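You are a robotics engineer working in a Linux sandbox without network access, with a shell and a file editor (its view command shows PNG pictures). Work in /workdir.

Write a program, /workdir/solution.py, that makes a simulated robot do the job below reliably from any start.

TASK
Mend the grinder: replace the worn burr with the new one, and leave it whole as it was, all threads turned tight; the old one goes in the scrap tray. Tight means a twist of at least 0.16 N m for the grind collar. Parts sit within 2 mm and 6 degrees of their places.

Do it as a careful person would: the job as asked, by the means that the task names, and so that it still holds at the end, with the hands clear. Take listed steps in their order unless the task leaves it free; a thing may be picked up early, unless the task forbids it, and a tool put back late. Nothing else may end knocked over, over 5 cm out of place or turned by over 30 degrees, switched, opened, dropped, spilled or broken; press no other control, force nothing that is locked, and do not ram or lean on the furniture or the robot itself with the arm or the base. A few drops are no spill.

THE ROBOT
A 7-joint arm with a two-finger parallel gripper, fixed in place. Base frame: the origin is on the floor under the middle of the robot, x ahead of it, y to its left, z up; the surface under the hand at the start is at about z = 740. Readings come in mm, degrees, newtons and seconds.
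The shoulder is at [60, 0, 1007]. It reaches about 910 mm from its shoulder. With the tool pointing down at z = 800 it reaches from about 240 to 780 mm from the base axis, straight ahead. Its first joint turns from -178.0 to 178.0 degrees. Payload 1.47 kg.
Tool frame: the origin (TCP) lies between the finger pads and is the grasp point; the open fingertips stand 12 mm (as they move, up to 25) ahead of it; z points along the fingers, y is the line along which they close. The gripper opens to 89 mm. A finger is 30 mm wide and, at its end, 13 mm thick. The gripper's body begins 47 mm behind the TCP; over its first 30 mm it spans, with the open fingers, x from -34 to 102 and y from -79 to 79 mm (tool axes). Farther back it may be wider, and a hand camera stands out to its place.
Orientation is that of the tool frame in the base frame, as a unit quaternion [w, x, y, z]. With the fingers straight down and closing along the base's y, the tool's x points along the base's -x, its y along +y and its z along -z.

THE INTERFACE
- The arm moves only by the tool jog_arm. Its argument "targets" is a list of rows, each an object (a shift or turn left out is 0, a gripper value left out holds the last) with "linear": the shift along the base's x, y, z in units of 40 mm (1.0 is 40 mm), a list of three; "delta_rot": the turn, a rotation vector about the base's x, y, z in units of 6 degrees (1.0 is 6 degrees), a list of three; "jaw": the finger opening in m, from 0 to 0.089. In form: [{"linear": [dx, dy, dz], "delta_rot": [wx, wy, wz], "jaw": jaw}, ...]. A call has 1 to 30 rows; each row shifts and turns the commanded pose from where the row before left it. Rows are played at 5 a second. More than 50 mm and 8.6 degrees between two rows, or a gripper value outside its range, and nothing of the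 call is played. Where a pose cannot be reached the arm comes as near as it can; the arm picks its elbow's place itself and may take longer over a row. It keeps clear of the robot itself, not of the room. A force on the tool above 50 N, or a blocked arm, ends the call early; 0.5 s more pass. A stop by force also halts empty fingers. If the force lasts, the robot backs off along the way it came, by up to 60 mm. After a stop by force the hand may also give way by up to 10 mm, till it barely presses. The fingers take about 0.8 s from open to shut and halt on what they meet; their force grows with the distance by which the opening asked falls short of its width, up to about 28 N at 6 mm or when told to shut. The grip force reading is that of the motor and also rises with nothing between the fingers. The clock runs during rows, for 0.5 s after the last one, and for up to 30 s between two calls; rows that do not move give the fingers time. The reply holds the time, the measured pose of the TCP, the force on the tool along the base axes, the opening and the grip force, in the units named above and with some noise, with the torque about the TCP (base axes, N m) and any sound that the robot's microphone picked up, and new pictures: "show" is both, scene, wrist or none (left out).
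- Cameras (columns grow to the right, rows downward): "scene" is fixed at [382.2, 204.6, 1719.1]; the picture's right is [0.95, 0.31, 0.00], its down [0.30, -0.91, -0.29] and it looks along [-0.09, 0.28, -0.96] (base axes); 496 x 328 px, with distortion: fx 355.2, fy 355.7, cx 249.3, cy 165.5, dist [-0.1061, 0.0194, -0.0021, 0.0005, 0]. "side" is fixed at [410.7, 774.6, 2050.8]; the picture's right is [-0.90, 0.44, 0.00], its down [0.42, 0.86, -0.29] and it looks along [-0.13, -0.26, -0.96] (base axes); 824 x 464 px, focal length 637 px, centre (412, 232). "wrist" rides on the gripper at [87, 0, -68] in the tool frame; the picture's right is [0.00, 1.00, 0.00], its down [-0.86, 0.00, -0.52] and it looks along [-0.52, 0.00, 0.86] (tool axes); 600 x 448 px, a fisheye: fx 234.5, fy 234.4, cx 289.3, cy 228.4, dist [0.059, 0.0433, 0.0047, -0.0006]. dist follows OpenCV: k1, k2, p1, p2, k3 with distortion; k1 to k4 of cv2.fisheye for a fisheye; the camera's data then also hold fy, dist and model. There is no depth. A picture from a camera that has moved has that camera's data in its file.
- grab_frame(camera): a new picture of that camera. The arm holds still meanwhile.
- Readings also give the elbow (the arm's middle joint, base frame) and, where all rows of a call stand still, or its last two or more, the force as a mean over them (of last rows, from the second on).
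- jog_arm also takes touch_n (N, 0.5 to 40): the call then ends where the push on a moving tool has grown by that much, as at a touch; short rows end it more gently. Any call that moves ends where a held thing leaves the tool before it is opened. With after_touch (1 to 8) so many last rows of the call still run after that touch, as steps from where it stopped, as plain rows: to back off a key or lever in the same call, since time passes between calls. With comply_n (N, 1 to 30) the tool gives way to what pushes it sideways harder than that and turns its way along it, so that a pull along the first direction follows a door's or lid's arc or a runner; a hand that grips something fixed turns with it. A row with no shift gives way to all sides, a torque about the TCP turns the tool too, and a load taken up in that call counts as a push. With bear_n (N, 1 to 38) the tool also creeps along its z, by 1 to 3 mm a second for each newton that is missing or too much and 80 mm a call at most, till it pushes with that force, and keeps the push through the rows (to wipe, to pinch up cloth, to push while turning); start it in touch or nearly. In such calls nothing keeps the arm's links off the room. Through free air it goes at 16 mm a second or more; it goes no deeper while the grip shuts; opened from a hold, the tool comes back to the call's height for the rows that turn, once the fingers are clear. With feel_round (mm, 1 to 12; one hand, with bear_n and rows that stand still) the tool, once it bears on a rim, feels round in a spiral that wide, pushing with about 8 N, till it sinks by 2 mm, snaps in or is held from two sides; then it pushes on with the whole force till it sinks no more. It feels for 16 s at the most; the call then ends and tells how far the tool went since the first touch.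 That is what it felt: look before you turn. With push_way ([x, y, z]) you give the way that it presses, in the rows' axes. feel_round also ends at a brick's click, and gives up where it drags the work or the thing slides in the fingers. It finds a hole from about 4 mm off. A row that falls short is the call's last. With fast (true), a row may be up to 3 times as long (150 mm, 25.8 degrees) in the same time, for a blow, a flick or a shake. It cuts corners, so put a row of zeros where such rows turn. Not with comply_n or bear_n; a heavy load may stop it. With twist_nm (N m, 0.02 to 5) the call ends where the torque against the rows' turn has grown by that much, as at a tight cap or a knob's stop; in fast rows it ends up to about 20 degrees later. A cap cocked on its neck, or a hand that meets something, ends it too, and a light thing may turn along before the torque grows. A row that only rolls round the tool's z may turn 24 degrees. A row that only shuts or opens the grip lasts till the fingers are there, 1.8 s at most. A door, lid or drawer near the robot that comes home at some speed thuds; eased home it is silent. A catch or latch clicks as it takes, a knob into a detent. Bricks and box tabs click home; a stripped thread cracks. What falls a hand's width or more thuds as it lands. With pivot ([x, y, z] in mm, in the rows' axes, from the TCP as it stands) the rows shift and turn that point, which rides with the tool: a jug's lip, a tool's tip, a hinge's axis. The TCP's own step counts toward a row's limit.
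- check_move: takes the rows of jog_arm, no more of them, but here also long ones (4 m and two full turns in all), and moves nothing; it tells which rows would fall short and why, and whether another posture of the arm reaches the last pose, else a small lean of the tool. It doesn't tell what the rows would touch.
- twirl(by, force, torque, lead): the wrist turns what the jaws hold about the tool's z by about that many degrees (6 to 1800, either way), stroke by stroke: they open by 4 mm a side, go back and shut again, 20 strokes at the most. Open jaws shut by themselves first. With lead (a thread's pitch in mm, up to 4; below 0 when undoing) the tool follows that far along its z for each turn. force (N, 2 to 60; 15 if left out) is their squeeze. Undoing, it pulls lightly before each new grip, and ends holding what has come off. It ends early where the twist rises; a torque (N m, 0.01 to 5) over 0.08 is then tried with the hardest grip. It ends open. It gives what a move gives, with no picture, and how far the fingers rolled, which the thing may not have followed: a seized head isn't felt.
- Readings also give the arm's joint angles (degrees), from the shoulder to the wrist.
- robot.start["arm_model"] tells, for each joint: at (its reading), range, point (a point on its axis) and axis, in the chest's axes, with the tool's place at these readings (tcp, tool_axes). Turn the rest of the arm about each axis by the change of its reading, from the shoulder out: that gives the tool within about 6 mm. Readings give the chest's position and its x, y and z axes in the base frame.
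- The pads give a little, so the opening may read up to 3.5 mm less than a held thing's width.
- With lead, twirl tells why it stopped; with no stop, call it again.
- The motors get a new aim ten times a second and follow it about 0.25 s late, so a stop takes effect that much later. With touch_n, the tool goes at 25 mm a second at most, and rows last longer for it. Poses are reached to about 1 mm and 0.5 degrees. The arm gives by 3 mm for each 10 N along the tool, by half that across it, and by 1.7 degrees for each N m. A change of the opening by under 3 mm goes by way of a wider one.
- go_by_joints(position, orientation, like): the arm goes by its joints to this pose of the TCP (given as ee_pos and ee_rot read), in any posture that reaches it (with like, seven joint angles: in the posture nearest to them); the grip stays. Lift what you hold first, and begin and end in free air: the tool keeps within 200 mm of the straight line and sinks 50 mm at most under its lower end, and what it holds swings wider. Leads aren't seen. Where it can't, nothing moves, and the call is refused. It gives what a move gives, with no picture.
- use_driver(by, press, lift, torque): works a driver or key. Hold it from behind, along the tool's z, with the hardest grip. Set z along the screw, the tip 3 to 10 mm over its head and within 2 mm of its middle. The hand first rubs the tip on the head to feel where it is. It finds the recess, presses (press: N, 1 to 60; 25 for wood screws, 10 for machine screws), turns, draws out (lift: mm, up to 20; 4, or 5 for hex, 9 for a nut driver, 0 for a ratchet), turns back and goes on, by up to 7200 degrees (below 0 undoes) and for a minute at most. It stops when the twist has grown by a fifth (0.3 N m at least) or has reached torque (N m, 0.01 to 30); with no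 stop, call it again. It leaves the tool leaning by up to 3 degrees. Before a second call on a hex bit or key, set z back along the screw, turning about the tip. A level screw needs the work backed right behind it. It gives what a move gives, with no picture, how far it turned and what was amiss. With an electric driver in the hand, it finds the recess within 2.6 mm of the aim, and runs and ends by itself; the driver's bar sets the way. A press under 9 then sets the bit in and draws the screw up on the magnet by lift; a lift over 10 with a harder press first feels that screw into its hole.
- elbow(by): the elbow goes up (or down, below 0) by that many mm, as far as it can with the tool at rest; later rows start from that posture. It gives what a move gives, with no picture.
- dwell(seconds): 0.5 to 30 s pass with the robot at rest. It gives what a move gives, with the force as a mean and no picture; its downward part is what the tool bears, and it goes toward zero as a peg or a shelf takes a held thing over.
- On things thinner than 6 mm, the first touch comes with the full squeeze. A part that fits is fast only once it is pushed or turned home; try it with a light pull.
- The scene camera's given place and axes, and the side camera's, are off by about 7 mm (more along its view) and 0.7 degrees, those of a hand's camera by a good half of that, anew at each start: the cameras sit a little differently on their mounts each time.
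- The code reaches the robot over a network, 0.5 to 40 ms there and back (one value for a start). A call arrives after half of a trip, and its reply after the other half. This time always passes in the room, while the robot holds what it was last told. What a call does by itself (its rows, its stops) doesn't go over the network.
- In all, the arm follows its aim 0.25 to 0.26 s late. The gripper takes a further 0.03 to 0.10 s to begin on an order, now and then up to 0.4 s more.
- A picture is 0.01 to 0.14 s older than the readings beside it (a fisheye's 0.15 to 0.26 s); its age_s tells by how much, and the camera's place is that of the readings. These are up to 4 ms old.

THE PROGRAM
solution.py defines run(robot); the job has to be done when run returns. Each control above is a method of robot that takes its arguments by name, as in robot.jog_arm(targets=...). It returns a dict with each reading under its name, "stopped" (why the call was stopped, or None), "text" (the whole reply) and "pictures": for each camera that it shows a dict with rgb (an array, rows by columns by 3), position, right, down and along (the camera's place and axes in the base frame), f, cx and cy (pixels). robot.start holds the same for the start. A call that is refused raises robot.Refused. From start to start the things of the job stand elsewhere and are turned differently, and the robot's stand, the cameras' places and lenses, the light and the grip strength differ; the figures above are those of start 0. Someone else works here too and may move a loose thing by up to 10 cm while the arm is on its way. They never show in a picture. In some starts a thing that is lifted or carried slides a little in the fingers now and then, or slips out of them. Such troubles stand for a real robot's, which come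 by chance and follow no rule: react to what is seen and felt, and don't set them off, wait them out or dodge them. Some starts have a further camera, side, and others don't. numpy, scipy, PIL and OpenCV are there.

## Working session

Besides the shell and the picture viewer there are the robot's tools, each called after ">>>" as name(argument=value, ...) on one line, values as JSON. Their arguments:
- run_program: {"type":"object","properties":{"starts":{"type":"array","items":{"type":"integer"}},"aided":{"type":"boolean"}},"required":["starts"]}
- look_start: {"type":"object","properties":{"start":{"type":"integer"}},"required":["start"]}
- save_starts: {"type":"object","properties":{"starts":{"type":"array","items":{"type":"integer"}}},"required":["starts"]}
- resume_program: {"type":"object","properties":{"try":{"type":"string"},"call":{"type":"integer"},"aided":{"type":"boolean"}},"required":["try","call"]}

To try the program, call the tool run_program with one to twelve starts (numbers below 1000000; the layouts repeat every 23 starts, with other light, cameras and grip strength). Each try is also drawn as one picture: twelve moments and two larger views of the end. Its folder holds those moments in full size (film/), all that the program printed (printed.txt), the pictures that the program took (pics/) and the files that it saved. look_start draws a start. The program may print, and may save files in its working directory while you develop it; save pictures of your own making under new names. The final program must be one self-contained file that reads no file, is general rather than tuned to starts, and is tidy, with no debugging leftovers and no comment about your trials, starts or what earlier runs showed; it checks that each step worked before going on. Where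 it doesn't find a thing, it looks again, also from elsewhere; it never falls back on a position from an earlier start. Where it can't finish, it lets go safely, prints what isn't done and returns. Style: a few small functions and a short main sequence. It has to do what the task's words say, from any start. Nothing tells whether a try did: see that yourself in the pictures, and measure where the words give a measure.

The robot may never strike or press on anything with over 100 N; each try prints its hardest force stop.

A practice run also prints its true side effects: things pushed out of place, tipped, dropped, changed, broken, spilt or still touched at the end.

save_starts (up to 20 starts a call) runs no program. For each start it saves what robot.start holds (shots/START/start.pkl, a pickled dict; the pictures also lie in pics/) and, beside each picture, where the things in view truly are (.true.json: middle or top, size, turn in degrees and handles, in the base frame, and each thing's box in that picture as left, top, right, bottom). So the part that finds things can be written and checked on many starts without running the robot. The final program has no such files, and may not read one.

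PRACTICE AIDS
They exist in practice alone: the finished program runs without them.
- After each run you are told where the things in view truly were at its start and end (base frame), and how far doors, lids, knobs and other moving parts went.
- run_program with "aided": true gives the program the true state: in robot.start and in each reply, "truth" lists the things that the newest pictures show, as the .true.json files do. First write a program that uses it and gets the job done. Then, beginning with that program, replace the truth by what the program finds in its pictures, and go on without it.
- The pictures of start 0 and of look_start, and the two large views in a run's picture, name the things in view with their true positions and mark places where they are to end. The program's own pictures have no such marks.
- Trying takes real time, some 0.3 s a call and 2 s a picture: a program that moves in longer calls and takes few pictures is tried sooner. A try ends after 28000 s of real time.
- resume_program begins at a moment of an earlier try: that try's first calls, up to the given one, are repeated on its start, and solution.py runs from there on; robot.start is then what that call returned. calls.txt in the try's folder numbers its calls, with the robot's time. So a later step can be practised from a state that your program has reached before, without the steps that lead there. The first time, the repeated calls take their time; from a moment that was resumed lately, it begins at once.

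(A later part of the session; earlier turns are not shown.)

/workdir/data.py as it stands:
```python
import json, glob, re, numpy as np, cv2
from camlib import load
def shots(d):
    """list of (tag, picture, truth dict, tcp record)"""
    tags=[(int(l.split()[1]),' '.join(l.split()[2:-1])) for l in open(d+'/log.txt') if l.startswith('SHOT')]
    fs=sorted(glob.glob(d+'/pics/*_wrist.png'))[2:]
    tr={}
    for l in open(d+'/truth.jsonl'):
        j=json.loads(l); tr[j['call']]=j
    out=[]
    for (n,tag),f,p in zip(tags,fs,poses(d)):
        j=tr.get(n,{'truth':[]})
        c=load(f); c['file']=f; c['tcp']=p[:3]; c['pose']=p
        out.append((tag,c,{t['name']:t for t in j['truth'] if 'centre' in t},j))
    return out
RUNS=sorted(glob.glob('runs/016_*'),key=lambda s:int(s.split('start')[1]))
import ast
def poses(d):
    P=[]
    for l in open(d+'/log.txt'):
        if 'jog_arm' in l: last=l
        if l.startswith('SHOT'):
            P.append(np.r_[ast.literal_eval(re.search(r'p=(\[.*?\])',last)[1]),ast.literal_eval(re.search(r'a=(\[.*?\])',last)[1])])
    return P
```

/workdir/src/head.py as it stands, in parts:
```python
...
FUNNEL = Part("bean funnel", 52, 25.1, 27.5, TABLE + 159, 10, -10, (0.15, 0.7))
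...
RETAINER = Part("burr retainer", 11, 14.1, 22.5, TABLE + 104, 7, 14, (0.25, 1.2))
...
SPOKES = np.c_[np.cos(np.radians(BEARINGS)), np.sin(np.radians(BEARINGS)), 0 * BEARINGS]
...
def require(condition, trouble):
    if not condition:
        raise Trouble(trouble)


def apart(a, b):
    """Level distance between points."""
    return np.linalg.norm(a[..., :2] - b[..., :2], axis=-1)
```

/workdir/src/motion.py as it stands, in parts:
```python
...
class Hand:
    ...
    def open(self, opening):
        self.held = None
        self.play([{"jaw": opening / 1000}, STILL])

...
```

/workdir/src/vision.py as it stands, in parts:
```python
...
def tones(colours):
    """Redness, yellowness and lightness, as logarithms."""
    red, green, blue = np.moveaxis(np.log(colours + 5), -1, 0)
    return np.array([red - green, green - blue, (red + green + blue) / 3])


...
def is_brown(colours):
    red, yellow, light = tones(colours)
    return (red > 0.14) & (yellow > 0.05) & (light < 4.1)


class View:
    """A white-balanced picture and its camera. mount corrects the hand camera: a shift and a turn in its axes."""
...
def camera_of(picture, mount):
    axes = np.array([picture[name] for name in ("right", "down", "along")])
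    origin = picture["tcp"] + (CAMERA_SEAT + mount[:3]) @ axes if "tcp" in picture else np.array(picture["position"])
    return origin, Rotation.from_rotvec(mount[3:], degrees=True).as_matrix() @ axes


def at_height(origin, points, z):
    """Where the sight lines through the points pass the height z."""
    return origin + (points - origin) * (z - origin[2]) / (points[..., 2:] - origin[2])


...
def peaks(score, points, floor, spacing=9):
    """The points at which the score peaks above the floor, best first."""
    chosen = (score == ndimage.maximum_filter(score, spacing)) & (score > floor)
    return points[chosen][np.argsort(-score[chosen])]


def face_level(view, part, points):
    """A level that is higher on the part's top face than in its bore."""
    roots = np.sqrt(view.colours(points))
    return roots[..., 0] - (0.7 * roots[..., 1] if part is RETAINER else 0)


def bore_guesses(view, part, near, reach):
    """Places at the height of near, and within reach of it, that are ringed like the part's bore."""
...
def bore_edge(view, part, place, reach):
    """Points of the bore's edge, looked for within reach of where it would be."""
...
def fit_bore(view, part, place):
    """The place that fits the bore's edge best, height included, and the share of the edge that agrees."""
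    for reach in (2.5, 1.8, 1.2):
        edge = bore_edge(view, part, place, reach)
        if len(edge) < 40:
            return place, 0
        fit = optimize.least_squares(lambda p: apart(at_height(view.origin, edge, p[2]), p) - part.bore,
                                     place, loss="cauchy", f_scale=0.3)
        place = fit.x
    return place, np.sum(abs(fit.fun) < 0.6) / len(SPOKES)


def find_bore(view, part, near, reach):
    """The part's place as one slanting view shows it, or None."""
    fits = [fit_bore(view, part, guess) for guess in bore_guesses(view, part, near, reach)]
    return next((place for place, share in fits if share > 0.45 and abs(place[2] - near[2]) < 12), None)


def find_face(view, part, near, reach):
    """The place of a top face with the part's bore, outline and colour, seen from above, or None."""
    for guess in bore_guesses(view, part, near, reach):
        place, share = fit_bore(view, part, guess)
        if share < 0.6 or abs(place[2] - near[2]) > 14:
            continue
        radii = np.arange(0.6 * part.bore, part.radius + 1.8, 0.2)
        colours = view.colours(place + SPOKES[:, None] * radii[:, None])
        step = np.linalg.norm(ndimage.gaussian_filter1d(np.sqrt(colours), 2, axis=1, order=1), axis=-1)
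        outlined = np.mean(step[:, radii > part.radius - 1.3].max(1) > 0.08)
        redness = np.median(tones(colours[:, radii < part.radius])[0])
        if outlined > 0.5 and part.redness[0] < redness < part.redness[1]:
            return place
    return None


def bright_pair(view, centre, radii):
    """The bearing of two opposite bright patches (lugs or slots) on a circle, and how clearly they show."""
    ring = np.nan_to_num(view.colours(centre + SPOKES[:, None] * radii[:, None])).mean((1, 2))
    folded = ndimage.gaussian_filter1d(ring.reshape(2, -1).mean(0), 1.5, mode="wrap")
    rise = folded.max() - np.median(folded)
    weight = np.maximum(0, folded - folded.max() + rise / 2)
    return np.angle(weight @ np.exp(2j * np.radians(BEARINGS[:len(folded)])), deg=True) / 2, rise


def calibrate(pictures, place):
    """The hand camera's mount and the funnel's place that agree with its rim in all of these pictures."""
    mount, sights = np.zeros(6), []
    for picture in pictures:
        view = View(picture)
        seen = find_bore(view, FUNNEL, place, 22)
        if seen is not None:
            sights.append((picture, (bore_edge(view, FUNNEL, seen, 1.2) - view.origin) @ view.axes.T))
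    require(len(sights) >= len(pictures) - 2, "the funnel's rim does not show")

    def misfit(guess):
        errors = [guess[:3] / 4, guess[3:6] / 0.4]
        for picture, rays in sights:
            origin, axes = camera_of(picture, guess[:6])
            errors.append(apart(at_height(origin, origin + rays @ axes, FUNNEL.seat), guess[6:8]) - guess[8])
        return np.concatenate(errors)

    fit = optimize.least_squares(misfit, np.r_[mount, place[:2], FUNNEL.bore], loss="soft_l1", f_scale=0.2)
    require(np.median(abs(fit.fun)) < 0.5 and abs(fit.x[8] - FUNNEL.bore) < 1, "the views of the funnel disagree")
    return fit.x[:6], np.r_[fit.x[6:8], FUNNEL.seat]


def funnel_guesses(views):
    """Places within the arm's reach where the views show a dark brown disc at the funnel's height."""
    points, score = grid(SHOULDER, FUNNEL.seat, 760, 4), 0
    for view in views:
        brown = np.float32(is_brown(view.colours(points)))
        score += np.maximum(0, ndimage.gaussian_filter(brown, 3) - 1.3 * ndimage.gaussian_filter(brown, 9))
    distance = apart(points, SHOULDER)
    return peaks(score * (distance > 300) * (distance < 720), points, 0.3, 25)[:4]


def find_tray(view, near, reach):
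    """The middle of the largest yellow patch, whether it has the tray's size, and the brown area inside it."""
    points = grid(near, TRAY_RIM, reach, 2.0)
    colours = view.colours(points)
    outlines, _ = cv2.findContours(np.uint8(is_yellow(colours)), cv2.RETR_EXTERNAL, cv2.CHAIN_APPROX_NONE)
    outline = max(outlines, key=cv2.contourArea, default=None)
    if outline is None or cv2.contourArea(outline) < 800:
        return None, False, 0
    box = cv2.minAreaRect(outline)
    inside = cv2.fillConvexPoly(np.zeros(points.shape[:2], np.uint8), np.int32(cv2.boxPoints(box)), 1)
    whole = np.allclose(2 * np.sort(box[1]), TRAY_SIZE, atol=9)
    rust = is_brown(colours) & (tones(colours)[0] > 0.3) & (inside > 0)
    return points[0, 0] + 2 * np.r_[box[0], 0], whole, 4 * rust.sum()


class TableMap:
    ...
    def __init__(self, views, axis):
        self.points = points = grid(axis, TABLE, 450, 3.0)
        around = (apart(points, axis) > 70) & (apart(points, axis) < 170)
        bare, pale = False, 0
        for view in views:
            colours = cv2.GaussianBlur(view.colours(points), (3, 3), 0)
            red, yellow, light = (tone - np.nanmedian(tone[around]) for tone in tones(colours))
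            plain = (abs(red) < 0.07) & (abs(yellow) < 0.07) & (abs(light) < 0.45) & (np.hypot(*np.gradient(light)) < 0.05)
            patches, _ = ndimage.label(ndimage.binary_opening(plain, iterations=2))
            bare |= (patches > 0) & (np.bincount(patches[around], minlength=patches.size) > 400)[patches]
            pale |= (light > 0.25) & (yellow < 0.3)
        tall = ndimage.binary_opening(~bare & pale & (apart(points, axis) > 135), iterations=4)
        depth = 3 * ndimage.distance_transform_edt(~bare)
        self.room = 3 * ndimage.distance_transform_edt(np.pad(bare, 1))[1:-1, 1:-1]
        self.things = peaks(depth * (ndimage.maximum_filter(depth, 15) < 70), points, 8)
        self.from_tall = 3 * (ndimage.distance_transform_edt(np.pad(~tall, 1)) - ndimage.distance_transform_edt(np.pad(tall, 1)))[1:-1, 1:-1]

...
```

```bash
        self.approach(part)
        place = self.places[part]
        return apart(place, self.axis) < 1.8 and abs(place[2] - height) < 2

    def put_on(self, part):
        self.pick_up(part)
        self.insert()
        if part is COLLAR:
            self.tighten()
        require(self.sits(part, part.seat), f"the {part.name} does not sit right")

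    def insist(self, step, *arguments):
        for attempts_left in range(5, -1, -1):
            try:
                return step(*arguments)
            except Trouble:
                self.let_go()
                if not attempts_left:
                    raise


def run(robot):
    mender = Mender(robot)
    steps = [("find the grinder", mender.find_grinder),
             ("find the new burr", mender.find, NEW_BURR),
             *[(f"take off the {part.name}", mender.take_off, part) for part in (FUNNEL, COLLAR, RETAINER)],
             ("scrap the worn burr", mender.scrap_worn_burr),
             ("find the slots for the burr", mender.find_slots),
             *[(f"put on the {part.name}", mender.put_on, part) for part in (NEW_BURR, RETAINER, COLLAR, FUNNEL)]]
    for number, (_, *step) in enumerate(steps):
        try:
            mender.insist(*step)
        except Trouble as trouble:
            print(f"Stopped, as {trouble}. Not done: {', '.join(name for name, *_ in steps[number:])}.")
            return
    mender.hand.move(z=TABLE + 260)
    print("The grinder is mended.")
EOF
cat > t9.py <<'EOF'
exec(open('src/head.py').read()+open('src/vision.py').read())
from data import *; import pickle, collections,sys,time
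np.set_printoptions(suppress=True,linewidth=200,precision=2)
P={p.name:p for p in (FUNNEL,COLLAR,RETAINER,WORN_BURR,NEW_BURR)}
st=collections.defaultdict(list); M={}
for d in RUNS:
    S=shots(d); last={}; G=np.array([*S[0][2]['bean funnel']['centre'][:2],899.]); t0=time.time()
    m,c=calibrate([s[1] for s in S[:8]],G+(3,3,0)); M[d]=m
    tm=TableMap([View(s[1],m) for s in S[:3]],c); B=np.array(S[10][2]['new burr']['centre'])
    th=sorted([t for t in tm.things if apart(t,G)>35],key=lambda t:apart(t,G))
    out=[d[-7:],(c-G)[:2],'things',len(th),'burr rank',np.argmin([apart(t,B) for t in th]),round(min(apart(t,B) for t in th)),round(time.time()-t0,1)]
    for k,(t,c,T,_) in enumerate(S):
        last.update(T); name=' '.join(t.split()[1:]); kind=t.split()[0]; v=View(c,m)
        if t=='over worn': name='worn burr'; kind='overG'
        if t in('burr850','burr900','burr960'): name='new burr'
        if t=='tray' or t=='over worn burr':
            x=np.array(last['scrap tray']['centre']); r=find_tray(v,x,200); out+=[(r[0]-x)[:2].round(),r[1],r[2]]
        if t=='holder': st['slots',''].append(bright_pair(v,np.r_[G[:2],HOLDER_TOP],np.linspace(19,20.5,5))+(0,))
        if name not in P: continue
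        x=last[name]; p=np.array([*x['centre'][:2],x['foot_top_z'][1]],float)
        if kind in('hover','around','held'): q=find_bore(v,P[name],p+(3,3,0),12)
        else:
            q=find_face(v,P[name],p+(20,20,0),130)
            for o in P.values():
                for z in ({TABLE+o.height}|({o.seat,o.seat+10,o.seat+20} if apart(p,G)<70 else set())):
                    f=find_face(v,o,np.r_[p[:2],z],130 if z<800 else 14)
                    if f is not None and (o.name not in last or apart(f,np.array(last[o.name]['centre']))>5): out+=['FALSE',t,o.name,f]
        if q is None: out+=['MISS',t]; continue
        if name=='new burr' and kind[:4]=='burr':
            a,r=bright_pair(v,np.r_[q[:2],q[2]-14],np.linspace(21,22.6,5)); st['lugs',kind].append([(a-x['yaw']+90)%180-90,r,apart(q,v.origin)])
        Rz=Rotation.from_euler('z',-c['pose'][3],degrees=True); st[name,kind].append(Rz.apply(q-p))
    print(*out)
pickle.dump(M,open('mounts.pkl','wb'))
for k in sorted(st):
    a=np.array(st[k]); print(k[0][:10].ljust(10),k[1].ljust(8),a.mean(0),a.std(0),a.min(0),a.max(0))
EOF
python3 t9.py
```

```text
_start4 [0.21 0.07] things 438 burr rank 3 2 3.4 [-0. -0.] True 236 FALSE over worn bean funnel [169.17 530.1  797.6 ] FALSE over worn burr retainer [169.53 529.55 848.22] FALSE over worn burr retainer [169.53 529.54 848.24] [-0. -0.] True 836
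_start6 [ 0.16 -0.1 ] things 429 burr rank 13 2 1.2 [-1. -1.] True 388 FALSE over worn bean funnel [270.7  479.42 796.32] FALSE over worn burr retainer [270.43 479.99 848.33] FALSE over worn burr retainer [270.43 479.99 848.31] [-0. -1.] True 936 FALSE over worn burr burr retainer [401.57 437.12 737.32]
_start9 [-0.08 -0.15] things 461 burr rank 7 4 1.0 [-1. -1.] True 564 FALSE over worn bean funnel [169.83 529.88 796.78] FALSE over worn grind collar [168.13 528.13 850.45] FALSE over worn burr retainer [168.28 529.81 849.07] FALSE over worn burr retainer [168.28 529.82 849.07] [-1. -1.] True 876
start10 [0.3  0.12] things 401 burr rank 6 2 1.4 [-0. -1.] True 372 FALSE over worn bean funnel [168.4  529.73 794.73] FALSE over worn burr retainer [169.97 529.74 846.44] FALSE over worn burr retainer [169.98 529.74 846.44] [-0. -1.] True 964
start13 [0.2  0.04] things 441 burr rank 6 1 1.1 [-1. -1.] True 612 FALSE over worn bean funnel [220.   628.4  792.55] FALSE over worn burr retainer [219.26 629.78 846.57] FALSE over worn burr retainer [219.26 629.78 846.55] [-1. -1.] True 1048
start14 [ 0.11 -0.  ] things 526 burr rank 2 2 1.2 [-1. -0.] True 412 FALSE over worn grind collar [119.75 526.5  851.71] FALSE over worn burr retainer [120.38 528.81 848.4 ] FALSE over worn burr retainer [120.38 528.81 848.4 ] [-1. -1.] True 1144
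start15 [0.4  0.08] things 470 burr rank 208 2 1.5 [ 0. -1.] True 588 MISS hover burr retainer FALSE over worn bean funnel [ 70.7  529.19 798.79] FALSE over worn burr retainer [ 71.   530.34 849.83] FALSE over worn burr retainer [ 71.01 530.34 849.83] [ 0. -1.] True 1040
start18 [ 0.31 -0.03] things 449 burr rank 16 1 1.2 [-1. -0.] True 40 FALSE over worn burr retainer [219.35 580.17 848.93] FALSE over worn burr retainer [219.35 580.17 848.92] MISS held worn burr [-0.  0.] True 444
start19 [ 0.26 -0.07] things 510 burr rank 2 3 0.9 [ 1. -0.] True 896 FALSE over worn bean funnel [221.72 479.24 796.84] FALSE over worn burr retainer [220.23 479.95 848.79] FALSE over worn burr retainer [220.23 479.95 848.78] [-0. -0.] True 1236 FALSE burr850 burr retainer [249.56 340.57 740.69]
start21 [ 0.15 -0.15] things 404 burr rank 4 1 0.7 [-1. -0.] True 532 FALSE over worn bean funnel [170.53 529.85 795.32] FALSE over worn burr retainer [169.07 529.71 848.41] FALSE over worn burr retainer [169.07 529.72 848.42] [-1. -0.] True 940 MISS held new burr
start24 [0.14 0.12] things 470 burr rank 42 3 1.0 [-1. -0.] True 620 FALSE over worn bean funnel [120.13 479.83 797.6 ] FALSE over worn burr retainer [120.22 479.59 848.41] FALSE over worn burr retainer [120.22 479.59 848.4 ] [-1. -0.] True 1156
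start26 [ 0.09 -0.07] things 327 burr rank 23 2 1.1 [-1. -0.] True 368 FALSE over worn bean funnel [119.89 477.38 796.59] FALSE over worn burr retainer [119.62 479.85 849.05] FALSE over worn burr retainer [119.62 479.85 849.07] [-0. -0.] True 940
bean funne around   [-1.62  0.07  0.24] [2.17 0.25 0.45] [-6.48 -0.52 -0.32] [-0.1   0.44  1.24]
bean funne held     [-1.01  0.14 -0.19] [1.33 0.69 0.96] [-4.57 -1.43 -2.1 ] [0.22 1.44 2.03]
bean funne hover    [-0.77  0.17  0.62] [1.19 0.12 1.34] [-3.38 -0.06 -0.74] [0.44 0.31 3.5 ]
bean funne over     [ 0.34 -0.05 -1.28] [0.42 0.45 1.01] [-0.31 -1.15 -3.05] [1.05 0.39 0.08]
burr retai around   [ 1.53  0.23 -2.  ] [1.72 0.33 2.29] [-0.68 -0.24 -6.13] [5.06 0.9  0.58]
burr retai held     [-3.48  0.05  2.19] [1.05 0.29 1.49] [-4.82 -0.42 -0.37] [-1.71  0.46  4.07]
burr retai hover    [ 4.39  0.07 -7.67] [0.81 0.38 1.44] [  2.62  -0.71 -10.28] [ 5.76  0.64 -5.37]
burr retai over     [ 0.56 -0.17 -3.09] [0.3  0.45 1.27] [-0.1  -0.77 -5.45] [ 1.14  0.63 -1.16]
grind coll around   [-0.78 -0.11 -0.11] [0.18 0.17 0.81] [-1.28 -0.42 -2.03] [-0.56  0.18  0.65]
grind coll held     [-1.    0.01 -0.4 ] [0.35 0.27 0.83] [-1.61 -0.54 -2.6 ] [-0.37  0.51  0.26]
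grind coll hover    [-0.31 -0.08 -0.27] [0.23 0.19 0.87] [-0.68 -0.46 -2.36] [0.1  0.23 0.68]
grind coll over     [ 0.51  0.1  -2.32] [0.41 0.52 1.1 ] [-0.24 -0.58 -4.28] [ 1.26  1.47 -1.03]
lugs       burr850  [ 6.28 99.18 17.32] [19.91 33.59 31.94] [-0.21 32.07  0.38] [ 72.3  136.69 113.99]
lugs       burr900  [  0.06 108.24   3.39] [ 0.37 29.42  2.05] [-0.56 59.26  0.25] [  0.49 149.97   7.27]
lugs       burr960  [  0.06 109.18   3.85] [ 0.52 25.98  1.95] [-0.81 67.06  0.59] [  0.81 149.83   7.42]
new burr   around   [-0.73 -0.02  0.07] [0.42 0.38 0.84] [-1.41 -0.77 -1.82] [0.07 0.65 1.02]
new burr   burr850  [ 0.41 -0.05 -1.8 ] [0.85 0.57 1.18] [-0.66 -1.08 -3.9 ] [ 2.85  0.81 -0.07]
new burr   burr900  [ 0.3  -0.13 -4.  ] [0.5  0.42 1.57] [-0.34 -1.01 -6.54] [ 1.28  0.41 -1.47]
new burr   burr960  [ 0.57  0.03 -9.17] [0.62 0.55 2.18] [ -0.12  -1.38 -12.92] [ 2.01  0.86 -5.68]
new burr   held     [-0.47 -0.12  0.39] [1.68 0.71 1.62] [-5.17 -2.38 -1.82] [3.17 0.73 6.23]
new burr   hover    [ 0.18 -0.   -0.51] [0.77 0.32 0.96] [-0.93 -0.64 -2.15] [1.95 0.47 0.77]
slots               [ -0.05 112.2    0.  ] [ 0.25 24.77  0.  ] [-0.59 79.58  0.  ] [  0.36 165.82   0.  ]
worn burr  around   [-0.84  0.06  0.34] [1.56 0.41 1.38] [-5.83 -0.74 -1.6 ] [0.46 0.56 4.53]
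worn burr  held     [-1.87 -0.46  1.68] [3.18 0.83 2.8 ] [-10.33  -2.17  -1.37] [0.97 0.68 7.26]
worn burr  hover    [ 0.28  0.06 -0.92] [0.53 0.35 0.93] [-0.84 -0.45 -2.6 ] [1.25 0.53 0.37]
worn burr  over     [ 0.45 -0.36 -0.05] [0.44 0.4  1.08] [-0.16 -1.24 -1.99] [1.29 0.4  1.28]
worn burr  overG    [0.26 0.04 0.19] [0.28 0.54 1.04] [-0.17 -0.65 -1.99] [0.66 0.97 1.83]
```

```bash
cd /workdir && python3 - <<'EOF'
s=open('src/vision.py').read()
s=s.replace('''def face_level(view, part, points):
    """A level that is higher on the part's top face than in its bore."""
    roots = np.sqrt(view.colours(points))
    return roots[..., 0] - (0.7 * roots[..., 1] if part is RETAINER else 0)
''','''def face_level(view, points):
    """A level that is higher on a part's top face than in its bore."""
    return np.sqrt(view.colours(points)[..., 0])
''').replace("face_level(view, part, points)","face_level(view, points)")
s=s.replace("for reach in (2.5, 1.8, 1.2):","for reach in (1.5, 1.2, 1.0):")
a=s.index("def find_face"); b=s.index("def bright_pair")
s=s[:a]+'''def find_face(view, part, near, reach):
    """The place of a top face with the part's bore, outline and colour, seen from above, or None."""
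    for guess in bore_guesses(view, part, near, reach):
        place, share = fit_bore(view, part, guess)
        radii = np.arange(part.bore - 8, part.radius + 1.8, 0.2)
        colours = view.colours(place + SPOKES[:, None] * radii[:, None])
        step = np.linalg.norm(ndimage.gaussian_filter1d(np.sqrt(colours), 2, axis=1, order=1), axis=-1)
        outlined = np.mean(step[:, radii > part.radius - 1.3].max(1) > 0.08)
        band = radii < part.bore - 1.5 if part is FUNNEL else (radii > part.bore + 1) & (radii < part.radius - 1)
        redness = tones(colours[:, band])[0]
        coloured = np.mean((redness > part.redness[0]) & (redness < part.redness[1]))
        if share > 0.6 and outlined > 0.5 and coloured > 0.85 and abs(place[2] - near[2]) < 14:
            return place
    return None


'''+s[b:]
a=s.index("def calibrate"); b=s.index("def funnel_guesses")
s=s[:a]+'''def calibrate(pictures, place):
    """The hand camera's mount and the funnel's place that agree with its rim in all of these pictures."""
    def misfit(guess):
        errors = [guess[:3] / 8, guess[3:6] / 0.8]
        for picture, rays in sights:
            origin, axes = camera_of(picture, guess[:6])
            errors.append(apart(at_height(origin, origin + rays @ axes, FUNNEL.seat), guess[6:8]) - guess[8])
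        return np.concatenate(errors)

    guess = np.r_[np.zeros(6), place[:2], FUNNEL.bore]
    for reach in (22, 3):
        sights = []
        for picture in pictures:
            view = View(picture, guess[:6])
            seen = find_bore(view, FUNNEL, np.r_[guess[6:8], FUNNEL.seat], reach)
            if seen is not None:
                sights.append((picture, (bore_edge(view, FUNNEL, seen, 1.0) - view.origin) @ view.axes.T))
        require(len(sights) > len(pictures) / 2, "the funnel's rim does not show")
        fit = optimize.least_squares(misfit, guess, loss="soft_l1", f_scale=0.2)
        guess = fit.x
    require(np.median(abs(fit.fun)) < 0.5 and abs(guess[8] - FUNNEL.bore) < 1, "the views of the funnel disagree")
    return guess[:6], np.r_[guess[6:8], FUNNEL.seat]


'''+s[b:]
s=s.replace('''    chosen = (score == ndimage.maximum_filter(score, spacing)) & (score > floor)
''','''    score = score + 1e-9 * np.arange(score.size).reshape(score.shape)
    chosen = (score == ndimage.maximum_filter(score, spacing)) & (score > floor)
''')
s=s.replace("self.things = peaks(depth * (ndimage.maximum_filter(depth, 15) < 70), points, 8)","self.things = peaks(ndimage.gaussian_filter(depth, 1) * (ndimage.uniform_filter(np.float32(bare), 31) > 0.3), points, 7, 13)")
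s=s.replace('''    inside = cv2.fillConvexPoly(np.zeros(points.shape[:2], np.uint8), np.int32(cv2.boxPoints(box)), 1)
''','''    inside = cv2.fillConvexPoly(np.zeros(points.shape[:2], np.uint8), np.int32(cv2.boxPoints(box)), 1)
    inside = ndimage.binary_erosion(inside, iterations=3)
''').replace("rust = is_brown(colours) & (tones(colours)[0] > 0.3) & (inside > 0)","rust = ndimage.binary_opening(inside & (tones(colours)[0] > 0.3) & (colours[..., 0] < 0.65 * np.nanmedian(colours[inside, 0])))")
open('src/vision.py','w').write(s)
EOF
python3 t9.py
```

```text
_start4 [0.29 0.06] things 28 burr rank 4 1 1.5 [-0. -0.] True 340 MISS held burr retainer FALSE over worn bean funnel [169.26 530.14 797.84] FALSE over worn grind collar [169.94 527.78 851.09] FALSE over worn new burr [170.22 529.31 864.74] [-0. -0.] True 1016
_start6 [ 0.18 -0.12] things 24 burr rank 3 2 1.7 [-1. -1.] True 192 FALSE over worn bean funnel [270.73 479.42 796.47] FALSE over worn grind collar [269.97 480.19 858.9 ] FALSE over worn new burr [270.12 480.25 863.9 ] [-0. -1.] True 936
_start9 [ 0.11 -0.12] things 35 burr rank 6 2 1.1 [-0. -1.] True 192 MISS held burr retainer FALSE over worn bean funnel [169.98 529.96 797.59] FALSE over worn grind collar [168.72 529.52 859.54] [-1. -1.] True 724
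start10 [0.24 0.12] things 34 burr rank 3 2 1.0 [ 0. -0.] True 224 MISS held bean funnel MISS held burr retainer FALSE over worn bean funnel [168.52 530.13 797.05] FALSE over worn grind collar [171.42 529.56 859.76] FALSE over worn new burr [171.28 529.66 865.41] [-0. -0.] True 912
start13 [0.27 0.05] things 27 burr rank 3 1 1.4 [-0. -0.] True 428 MISS held burr retainer FALSE over worn bean funnel [220.23 628.82 794.68] FALSE over worn grind collar [219.39 630.41 860.04] FALSE over worn new burr [219.27 630.52 864.88] MISS held worn burr [-0. -0.] True 928
start14 [0.11 0.  ] things 27 burr rank 4 2 1.1 [-1. -0.] True 284 MISS held burr retainer FALSE over worn grind collar [119.7  526.51 851.82] FALSE over worn new burr [119.66 527.28 863.78] [-1. -1.] True 984
start15 [0.4  0.08] things 32 burr rank 16 5 1.2 [ 0. -1.] True 704 MISS held burr retainer FALSE over worn bean funnel [ 70.71 529.19 798.76] FALSE over worn grind collar [ 70.92 530.83 859.55] FALSE over worn new burr [ 71.02 530.86 864.74] [ 0. -1.] True 1052
start18 [ 0.31 -0.03] things 31 burr rank 8 3 1.3 [-1. -0.] True 40 MISS held burr retainer FALSE over worn grind collar [220.29 580.11 858.7 ] FALSE over worn new burr [219.84 580.27 864.78] MISS held worn burr [-0.  0.] True 804
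start19 [ 0.28 -0.09] things 27 burr rank 4 1 1.4 [ 1. -0.] True 696 MISS held burr retainer FALSE over worn bean funnel [221.73 479.25 796.93] FALSE over worn grind collar [219.41 480.2  859.27] FALSE over worn new burr [219.48 480.26 864.26] [-0. -0.] True 1132
start21 [ 0.18 -0.09] things 35 burr rank 4 1 1.5 [-1. -0.] True 728 MISS held burr retainer FALSE over worn bean funnel [170.52 529.94 795.8 ] FALSE over worn grind collar [169.04 529.49 860.34] FALSE over worn new burr [168.81 529.6  864.84] [-1. -0.] True 1068
start24 [0.14 0.13] things 27 burr rank 8 15 1.4 [-1. -0.] True 220 MISS held burr retainer FALSE over worn bean funnel [120.13 479.83 797.66] FALSE over worn new burr [120.34 479.47 862.95] [-1. -0.] True 916
start26 [ 0.06 -0.08] things 35 burr rank 6 2 1.4 [-1. -0.] True 476 MISS held burr retainer FALSE over worn bean funnel [119.87 477.39 796.62] FALSE over worn grind collar [119.88 480.9  859.86] FALSE over worn new burr [119.73 481.03 865.46] [-0. -0.] True 1140
bean funne around   [-0.65  0.18  0.15] [0.22 0.16 0.3 ] [-0.98 -0.09 -0.52] [-0.2   0.44  0.71]
bean funne held     [-0.88  0.12  0.2 ] [0.81 0.83 0.73] [-2.6  -1.72 -0.88] [0.07 1.85 1.63]
bean funne hover    [-0.25  0.19  0.11] [0.25 0.1  0.44] [-0.69 -0.06 -0.66] [0.33 0.32 0.98]
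bean funne over     [ 0.24 -0.02 -0.76] [0.38 0.45 0.71] [-0.31 -1.16 -2.06] [1.   0.42 0.2 ]
burr retai around   [-0.34  0.18  0.12] [0.36 0.23 0.4 ] [-0.9  -0.3  -0.66] [0.44 0.56 1.  ]
burr retai held     [-0.72  1.72 -0.71] [0. 0. 0.] [-0.72  1.72 -0.71] [-0.72  1.72 -0.71]
burr retai hover    [ 0.7   0.13 -1.11] [0.54 0.25 0.83] [-0.53 -0.47 -2.5 ] [1.85 0.39 0.59]
burr retai over     [ 0.42 -0.14  1.03] [0.28 0.45 0.95] [-0.18 -0.72 -0.99] [0.77 0.7  2.35]
grind coll around   [-0.31 -0.09 -0.18] [1.3  0.14 1.47] [-0.9  -0.42 -4.99] [3.96 0.06 0.63]
grind coll held     [-0.98  0.01  0.03] [0.36 0.28 0.36] [-1.59 -0.62 -0.92] [-0.39  0.5   0.53]
grind coll hover    [-0.34 -0.08  0.16] [0.2  0.18 0.4 ] [-0.69 -0.52 -0.68] [0.01 0.24 0.77]
grind coll over     [ 0.39  0.13 -1.81] [0.31 0.5  0.63] [-0.24 -0.54 -2.78] [ 0.78  1.48 -1.04]
lugs       burr850  [ 6.25 99.2  17.31] [19.89 33.6  31.94] [-0.19 32.01  0.41] [ 72.21 136.8  113.97]
lugs       burr900  [  0.04 108.29   3.38] [ 0.34 29.44  2.04] [-0.48 59.19  0.3 ] [  0.42 149.97   7.39]
lugs       burr960  [  0.04 109.19   3.8 ] [ 0.48 25.97  1.94] [-0.68 66.91  0.61] [  0.74 149.86   7.42]
new burr   around   [-0.74 -0.02  0.51] [0.43 0.36 0.33] [-1.43 -0.66 -0.1 ] [0.09 0.54 1.01]
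new burr   burr850  [ 0.32 -0.02 -1.27] [0.85 0.56 0.69] [-0.66 -1.08 -2.43] [ 2.84  0.82 -0.07]
new burr   burr900  [ 0.17 -0.1  -3.47] [0.4  0.39 1.24] [-0.36 -0.84 -5.55] [ 0.74  0.42 -1.48]
new burr   burr960  [ 0.4   0.06 -8.66] [0.49 0.51 1.89] [ -0.12  -1.16 -12.36] [ 1.19  0.87 -5.68]
new burr   held     [ 0.32 -0.07  0.44] [2.03 0.9  1.21] [-3.24 -1.78 -2.4 ] [5.24 2.45 4.61]
new burr   hover    [ 0.12 -0.   -0.06] [0.78 0.31 0.71] [-1.05 -0.57 -1.3 ] [1.86 0.39 1.43]
slots               [ -0.02 117.95   0.  ] [ 0.22 22.56  0.  ] [-0.64 80.51  0.  ] [  0.33 165.62   0.  ]
worn burr  around   [-0.38  0.03  0.21] [0.39 0.36 0.41] [-1.24 -0.52 -0.56] [0.35 0.56 1.16]
worn burr  held     [-0.7  -0.53  1.34] [1.03 0.61 1.85] [-2.71 -1.43 -1.01] [0.74 0.2  4.4 ]
worn burr  hover    [ 0.22  0.06 -0.48] [0.52 0.32 0.59] [-0.93 -0.44 -1.45] [1.16 0.52 0.67]
worn burr  over     [ 0.33 -0.33  0.47] [0.3  0.43 0.68] [-0.16 -1.28 -0.47] [0.73 0.4  2.04]
worn burr  overG    [0.2  0.07 0.71] [0.26 0.52 0.49] [-0.16 -0.63  0.25] [0.66 0.97 1.81]
```

```bash
cd /workdir; ls; cat mk.sh; wc -l src/*.py; cat src/head.py src/vision.py
```

```text
__pycache__
camlib.py
data.py
e1.py
e10.py
e11.py
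e2.py
e3.py
e4.py
e5.py
e6.py
e7.py
e8.py
e9.py
lib.py
ls_starts.py
mk.sh
mos.py
mounts.pkl
pics
runs
shots
solution.py
src
start0
t1.py
t2.py
t3.py
t4.py
t5.py
t6.py
t7.py
t8.py
t9.py
v
#!/bin/bash
cd /workdir; cat "${@/#/src/}" > solution.py; python3 -m py_compile solution.py
   45 src/dbg.py
   51 src/head.py
  409 src/job.py
   97 src/motion.py
   94 src/motion0.py
  213 src/vision.py
   66 src/vision0.py
   76 src/x1.py
 1051 total
"""Mends the grinder: takes it apart, scraps the worn burr, fits the new one and puts it together again.

Lengths are in mm and angles in degrees, in the base frame. A hand pose is (x, y, z, yaw, pitch, roll),
with the fingers down at zero angles. The place of a part is the middle of its top face.
"""
from collections import namedtuple

import cv2
import numpy as np
from scipy import ndimage, optimize
from scipy.spatial.transform import Rotation

TABLE = 740.0
HOLDER_TOP = TABLE + 88
TRAY_FLOOR, TRAY_RIM, TRAY_SIZE = TABLE + 4, TABLE + 28, (100, 120)
THREAD_PITCH, THREAD_LENGTH = 1.5, 4.5
TIGHT = 0.26  # N m, with a margin over the 0.16 asked for

# seat: its place's height in the grinder; entry: depth of its close fit; grip: the TCP's height over its place;
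# redness: the range of log(red / green) seen from above.
Part = namedtuple("Part", "name height bore radius seat entry grip redness")
FUNNEL = Part("bean funnel", 52, 25.1, 27.5, TABLE + 159, 10, -10, (0.15, 0.7))
COLLAR = Part("grind collar", 39, 18.6, 28.3, TABLE + 117, 6, -9, (-0.1, 0.6))
RETAINER = Part("burr retainer", 11, 14.1, 22.5, TABLE + 104, 7, 14, (0.25, 1.2))
WORN_BURR = Part("worn burr", 24, 15.15, 18.5, TABLE + 100, 12, 15, (0.2, 0.8))
NEW_BURR = Part("new burr", 24, 15.15, 18.5, TABLE + 100, 12, 15, (-0.2, 0.15))

UP = np.array([0, 0, 1.0])
SHOULDER = np.array([60.0, 0])
CAMERA_REACH = 87  # the hand camera stands this far out along the tool's x
CAMERA_SEAT = np.array([0, -39.3, -102.2])  # the same camera from the TCP, in its own axes
POINTING_DOWN = Rotation.from_quat([0, 1, 0, 0])
STILL = {"linear": [0, 0, 0]}
BEARINGS = np.arange(0, 360, 2)
SPOKES = np.c_[np.cos(np.radians(BEARINGS)), np.sin(np.radians(BEARINGS)), 0 * BEARINGS]


class Trouble(Exception):
    """A step did not work out."""


def require(condition, trouble):
    if not condition:
        raise Trouble(trouble)


def apart(a, b):
    """Level distance between points."""
    return np.linalg.norm(a[..., :2] - b[..., :2], axis=-1)


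# ---------------------------------------------------------------- seeing

def tones(colours):
    """Redness, yellowness and lightness, as logarithms."""
    red, green, blue = np.moveaxis(np.log(colours + 5), -1, 0)
    return np.array([red - green, green - blue, (red + green + blue) / 3])


def is_yellow(colours):
    red, yellow, light = tones(colours)
    return (yellow - red > 0.3) & (yellow > 0.35) & (light > 4.1)


def is_brown(colours):
    red, yellow, light = tones(colours)
    return (red > 0.14) & (yellow > 0.05) & (light < 4.1)


class View:
    """A white-balanced picture and its camera. mount corrects the hand camera: a shift and a turn in its axes."""

    def __init__(self, picture, mount=np.zeros(6)):
        self.picture = picture
        image = picture["rgb"].astype(np.float32)
        red, yellow, light = tones(image)
        grey = (abs(red) < 0.2) & (abs(yellow) < 0.2) & (light > 3.8) & (light < 5.4)
        self.image = image * (120 / np.median(image[grey], axis=0) if grey.any() else 1)
        self.origin, self.axes = camera_of(picture, mount)

    def colours(self, points):
        """The colours at a 2-D array of points, NaN where the picture does not show them."""
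        lens, k = self.picture, self.picture.get("dist", [0] * 5)
        x, y, z = np.moveaxis((points - self.origin) @ self.axes.T, -1, 0)
        across = np.hypot(x, y) + 1e-9
        angle = np.arctan2(across, z)
        if lens.get("model") == "fisheye":
            scale, shown = angle * np.polyval([*k[3::-1], 1], angle ** 2) / across, angle < 1.1
        else:
            z = np.maximum(z, 1)
            scale, shown = np.polyval([k[4], k[1], k[0], 1], (across / z) ** 2) / z, angle < 0.9
        columns = np.where(shown, lens["cx"] + lens["f"] * scale * x, -9)
        rows = np.where(shown, lens["cy"] + lens.get("fy", lens["f"]) * scale * y, -9)
        return cv2.remap(self.image, np.float32(columns), np.float32(rows), cv2.INTER_LINEAR, borderValue=(np.nan,) * 3)


def camera_of(picture, mount):
    axes = np.array([picture[name] for name in ("right", "down", "along")])
    origin = picture["tcp"] + (CAMERA_SEAT + mount[:3]) @ axes if "tcp" in picture else np.array(picture["position"])
    return origin, Rotation.from_rotvec(mount[3:], degrees=True).as_matrix() @ axes


def at_height(origin, points, z):
    """Where the sight lines through the points pass the height z."""
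    return origin + (points - origin) * (z - origin[2]) / (points[..., 2:] - origin[2])


def grid(xy, z, half, cell):
    x, y = np.meshgrid(*[np.arange(-half, half + cell / 2, cell)] * 2)
    return np.stack([x + xy[0], y + xy[1], np.full(x.shape, z)], -1)


def peaks(score, points, floor, spacing=9):
    """The points at which the score peaks above the floor, best first."""
    score = score + 1e-9 * np.arange(score.size).reshape(score.shape)
    chosen = (score == ndimage.maximum_filter(score, spacing)) & (score > floor)
    return points[chosen][np.argsort(-score[chosen])]


def face_level(view, points):
    """A level that is higher on a part's top face than in its bore."""
    return np.sqrt(view.colours(points)[..., 0])


def bore_guesses(view, part, near, reach):
    """Places at the height of near, and within reach of it, that are ringed like the part's bore."""
    points = grid(near, near[2], round(reach) + 32, 1.0)
    slope = np.nan_to_num(np.gradient(cv2.GaussianBlur(face_level(view, points), (5, 5), 1)))
    slope /= np.hypot(*slope) + 0.08
    outward = np.mgrid[-30:31, -30:31]
    distance = np.hypot(*outward) + 1e-9
    band = np.exp(-0.5 * (distance - part.bore) ** 2)
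    score = sum(cv2.filter2D(s, -1, band * o / distance / band.sum()) for s, o in zip(slope, outward))
    return peaks(score * (apart(points, near) <= reach), points, 0.12)[:4]


def bore_edge(view, part, place, reach):
    """Points of the bore's edge, looked for within reach of where it would be."""
    points = place + SPOKES[:, None] * (part.bore + np.arange(-reach - 1, reach + 1.05, 0.1))[:, None]
    slope = np.nan_to_num(ndimage.gaussian_filter1d(face_level(view, points), 4, order=1))[:, 10:-10]
    steepest = slope.argmax(1)
    clear = (steepest > 0) & (steepest < slope.shape[1] - 1) & (slope.max(1) > 0.012)
    return points[np.arange(len(points)), steepest + 10][clear]


def fit_bore(view, part, place):
    """The place that fits the bore's edge best, height included, and the share of the edge that agrees."""
    for reach in (1.5, 1.2, 1.0):
        edge = bore_edge(view, part, place, reach)
        if len(edge) < 40:
            return place, 0
        fit = optimize.least_squares(lambda p: apart(at_height(view.origin, edge, p[2]), p) - part.bore,
                                     place, loss="cauchy", f_scale=0.3)
        place = fit.x
    return place, np.sum(abs(fit.fun) < 0.6) / len(SPOKES)


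def find_bore(view, part, near, reach):
    """The part's place as one slanting view shows it, or None."""
    fits = [fit_bore(view, part, guess) for guess in bore_guesses(view, part, near, reach)]
    return next((place for place, share in fits if share > 0.45 and abs(place[2] - near[2]) < 12), None)


def find_face(view, part, near, reach):
    """The place of a top face with the part's bore, outline and colour, seen from above, or None."""
    for guess in bore_guesses(view, part, near, reach):
        place, share = fit_bore(view, part, guess)
        radii = np.arange(part.bore - 8, part.radius + 1.8, 0.2)
        colours = view.colours(place + SPOKES[:, None] * radii[:, None])
        step = np.linalg.norm(ndimage.gaussian_filter1d(np.sqrt(colours), 2, axis=1, order=1), axis=-1)
        outlined = np.mean(step[:, radii > part.radius - 1.3].max(1) > 0.08)
        band = radii < part.bore - 1.5 if part is FUNNEL else (radii > part.bore + 1) & (radii < part.radius - 1)
        redness = tones(colours[:, band])[0]
        coloured = np.mean((redness > part.redness[0]) & (redness < part.redness[1]))
        if share > 0.6 and outlined > 0.5 and coloured > 0.85 and abs(place[2] - near[2]) < 14:
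            return place
    return None


def bright_pair(view, centre, radii):
    """The bearing of two opposite bright patches (lugs or slots) on a circle, and how clearly they show."""
    ring = np.nan_to_num(view.colours(centre + SPOKES[:, None] * radii[:, None])).mean((1, 2))
    folded = ndimage.gaussian_filter1d(ring.reshape(2, -1).mean(0), 1.5, mode="wrap")
    rise = folded.max() - np.median(folded)
    weight = np.maximum(0, folded - folded.max() + rise / 2)
    return np.angle(weight @ np.exp(2j * np.radians(BEARINGS[:len(folded)])), deg=True) / 2, rise


def calibrate(pictures, place):
    """The hand camera's mount and the funnel's place that agree with its rim in all of these pictures."""
    def misfit(guess):
        errors = [guess[:3] / 8, guess[3:6] / 0.8]
        for picture, rays in sights:
            origin, axes = camera_of(picture, guess[:6])
            errors.append(apart(at_height(origin, origin + rays @ axes, FUNNEL.seat), guess[6:8]) - guess[8])
        return np.concatenate(errors)

    guess = np.r_[np.zeros(6), place[:2], FUNNEL.bore]
    for reach in (22, 3):
        sights = []
        for picture in pictures:
            view = View(picture, guess[:6])
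            seen = find_bore(view, FUNNEL, np.r_[guess[6:8], FUNNEL.seat], reach)
            if seen is not None:
                sights.append((picture, (bore_edge(view, FUNNEL, seen, 1.0) - view.origin) @ view.axes.T))
        require(len(sights) > len(pictures) / 2, "the funnel's rim does not show")
        fit = optimize.least_squares(misfit, guess, loss="soft_l1", f_scale=0.2)
        guess = fit.x
    require(np.median(abs(fit.fun)) < 0.5 and abs(guess[8] - FUNNEL.bore) < 1, "the views of the funnel disagree")
    return guess[:6], np.r_[guess[6:8], FUNNEL.seat]


def funnel_guesses(views):
    """Places within the arm's reach where the views show a dark brown disc at the funnel's height."""
    points, score = grid(SHOULDER, FUNNEL.seat, 760, 4), 0
    for view in views:
        brown = np.float32(is_brown(view.colours(points)))
        score += np.maximum(0, ndimage.gaussian_filter(brown, 3) - 1.3 * ndimage.gaussian_filter(brown, 9))
    distance = apart(points, SHOULDER)
    return peaks(score * (distance > 300) * (distance < 720), points, 0.3, 25)[:4]


def find_tray(view, near, reach):
    """The middle of the largest yellow patch, whether it has the tray's size, and the brown area inside it."""
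    points = grid(near, TRAY_RIM, reach, 2.0)
    colours = view.colours(points)
    outlines, _ = cv2.findContours(np.uint8(is_yellow(colours)), cv2.RETR_EXTERNAL, cv2.CHAIN_APPROX_NONE)
    outline = max(outlines, key=cv2.contourArea, default=None)
    if outline is None or cv2.contourArea(outline) < 800:
        return None, False, 0
    box = cv2.minAreaRect(outline)
    inside = cv2.fillConvexPoly(np.zeros(points.shape[:2], np.uint8), np.int32(cv2.boxPoints(box)), 1)
    inside = ndimage.binary_erosion(inside, iterations=3)
    whole = np.allclose(2 * np.sort(box[1]), TRAY_SIZE, atol=9)
    rust = ndimage.binary_opening(inside & (tones(colours)[0] > 0.3) & (colours[..., 0] < 0.65 * np.nanmedian(colours[inside, 0])))
    return points[0, 0] + 2 * np.r_[box[0], 0], whole, 4 * rust.sum()


class TableMap:
    """What views from above show of the table round the grinder."""

    def __init__(self, views, axis):
        self.points = points = grid(axis, TABLE, 450, 3.0)
        around = (apart(points, axis) > 70) & (apart(points, axis) < 170)
        bare, pale = False, 0
        for view in views:
            colours = cv2.GaussianBlur(view.colours(points), (3, 3), 0)
            red, yellow, light = (tone - np.nanmedian(tone[around]) for tone in tones(colours))
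            plain = (abs(red) < 0.07) & (abs(yellow) < 0.07) & (abs(light) < 0.45) & (np.hypot(*np.gradient(light)) < 0.05)
            patches, _ = ndimage.label(ndimage.binary_opening(plain, iterations=2))
            bare |= (patches > 0) & (np.bincount(patches[around], minlength=patches.size) > 400)[patches]
            pale |= (light > 0.25) & (yellow < 0.3)
        tall = ndimage.binary_opening(~bare & pale & (apart(points, axis) > 135), iterations=4)
        depth = 3 * ndimage.distance_transform_edt(~bare)
        self.room = 3 * ndimage.distance_transform_edt(np.pad(bare, 1))[1:-1, 1:-1]
        self.things = peaks(ndimage.gaussian_filter(depth, 1) * (ndimage.uniform_filter(np.float32(bare), 31) > 0.3), points, 7, 13)
        self.from_tall = 3 * (ndimage.distance_transform_edt(np.pad(~tall, 1)) - ndimage.distance_transform_edt(np.pad(tall, 1)))[1:-1, 1:-1]

    def tall_distance(self, points):
        """How far the points are from anything large and pale that stands on the table, like the leaflet."""
        cells = (points[:, 1::-1] - self.points[0, 0, 1::-1]) / 3
        return ndimage.map_coordinates(self.from_tall, cells.T, order=1, mode="nearest")
```

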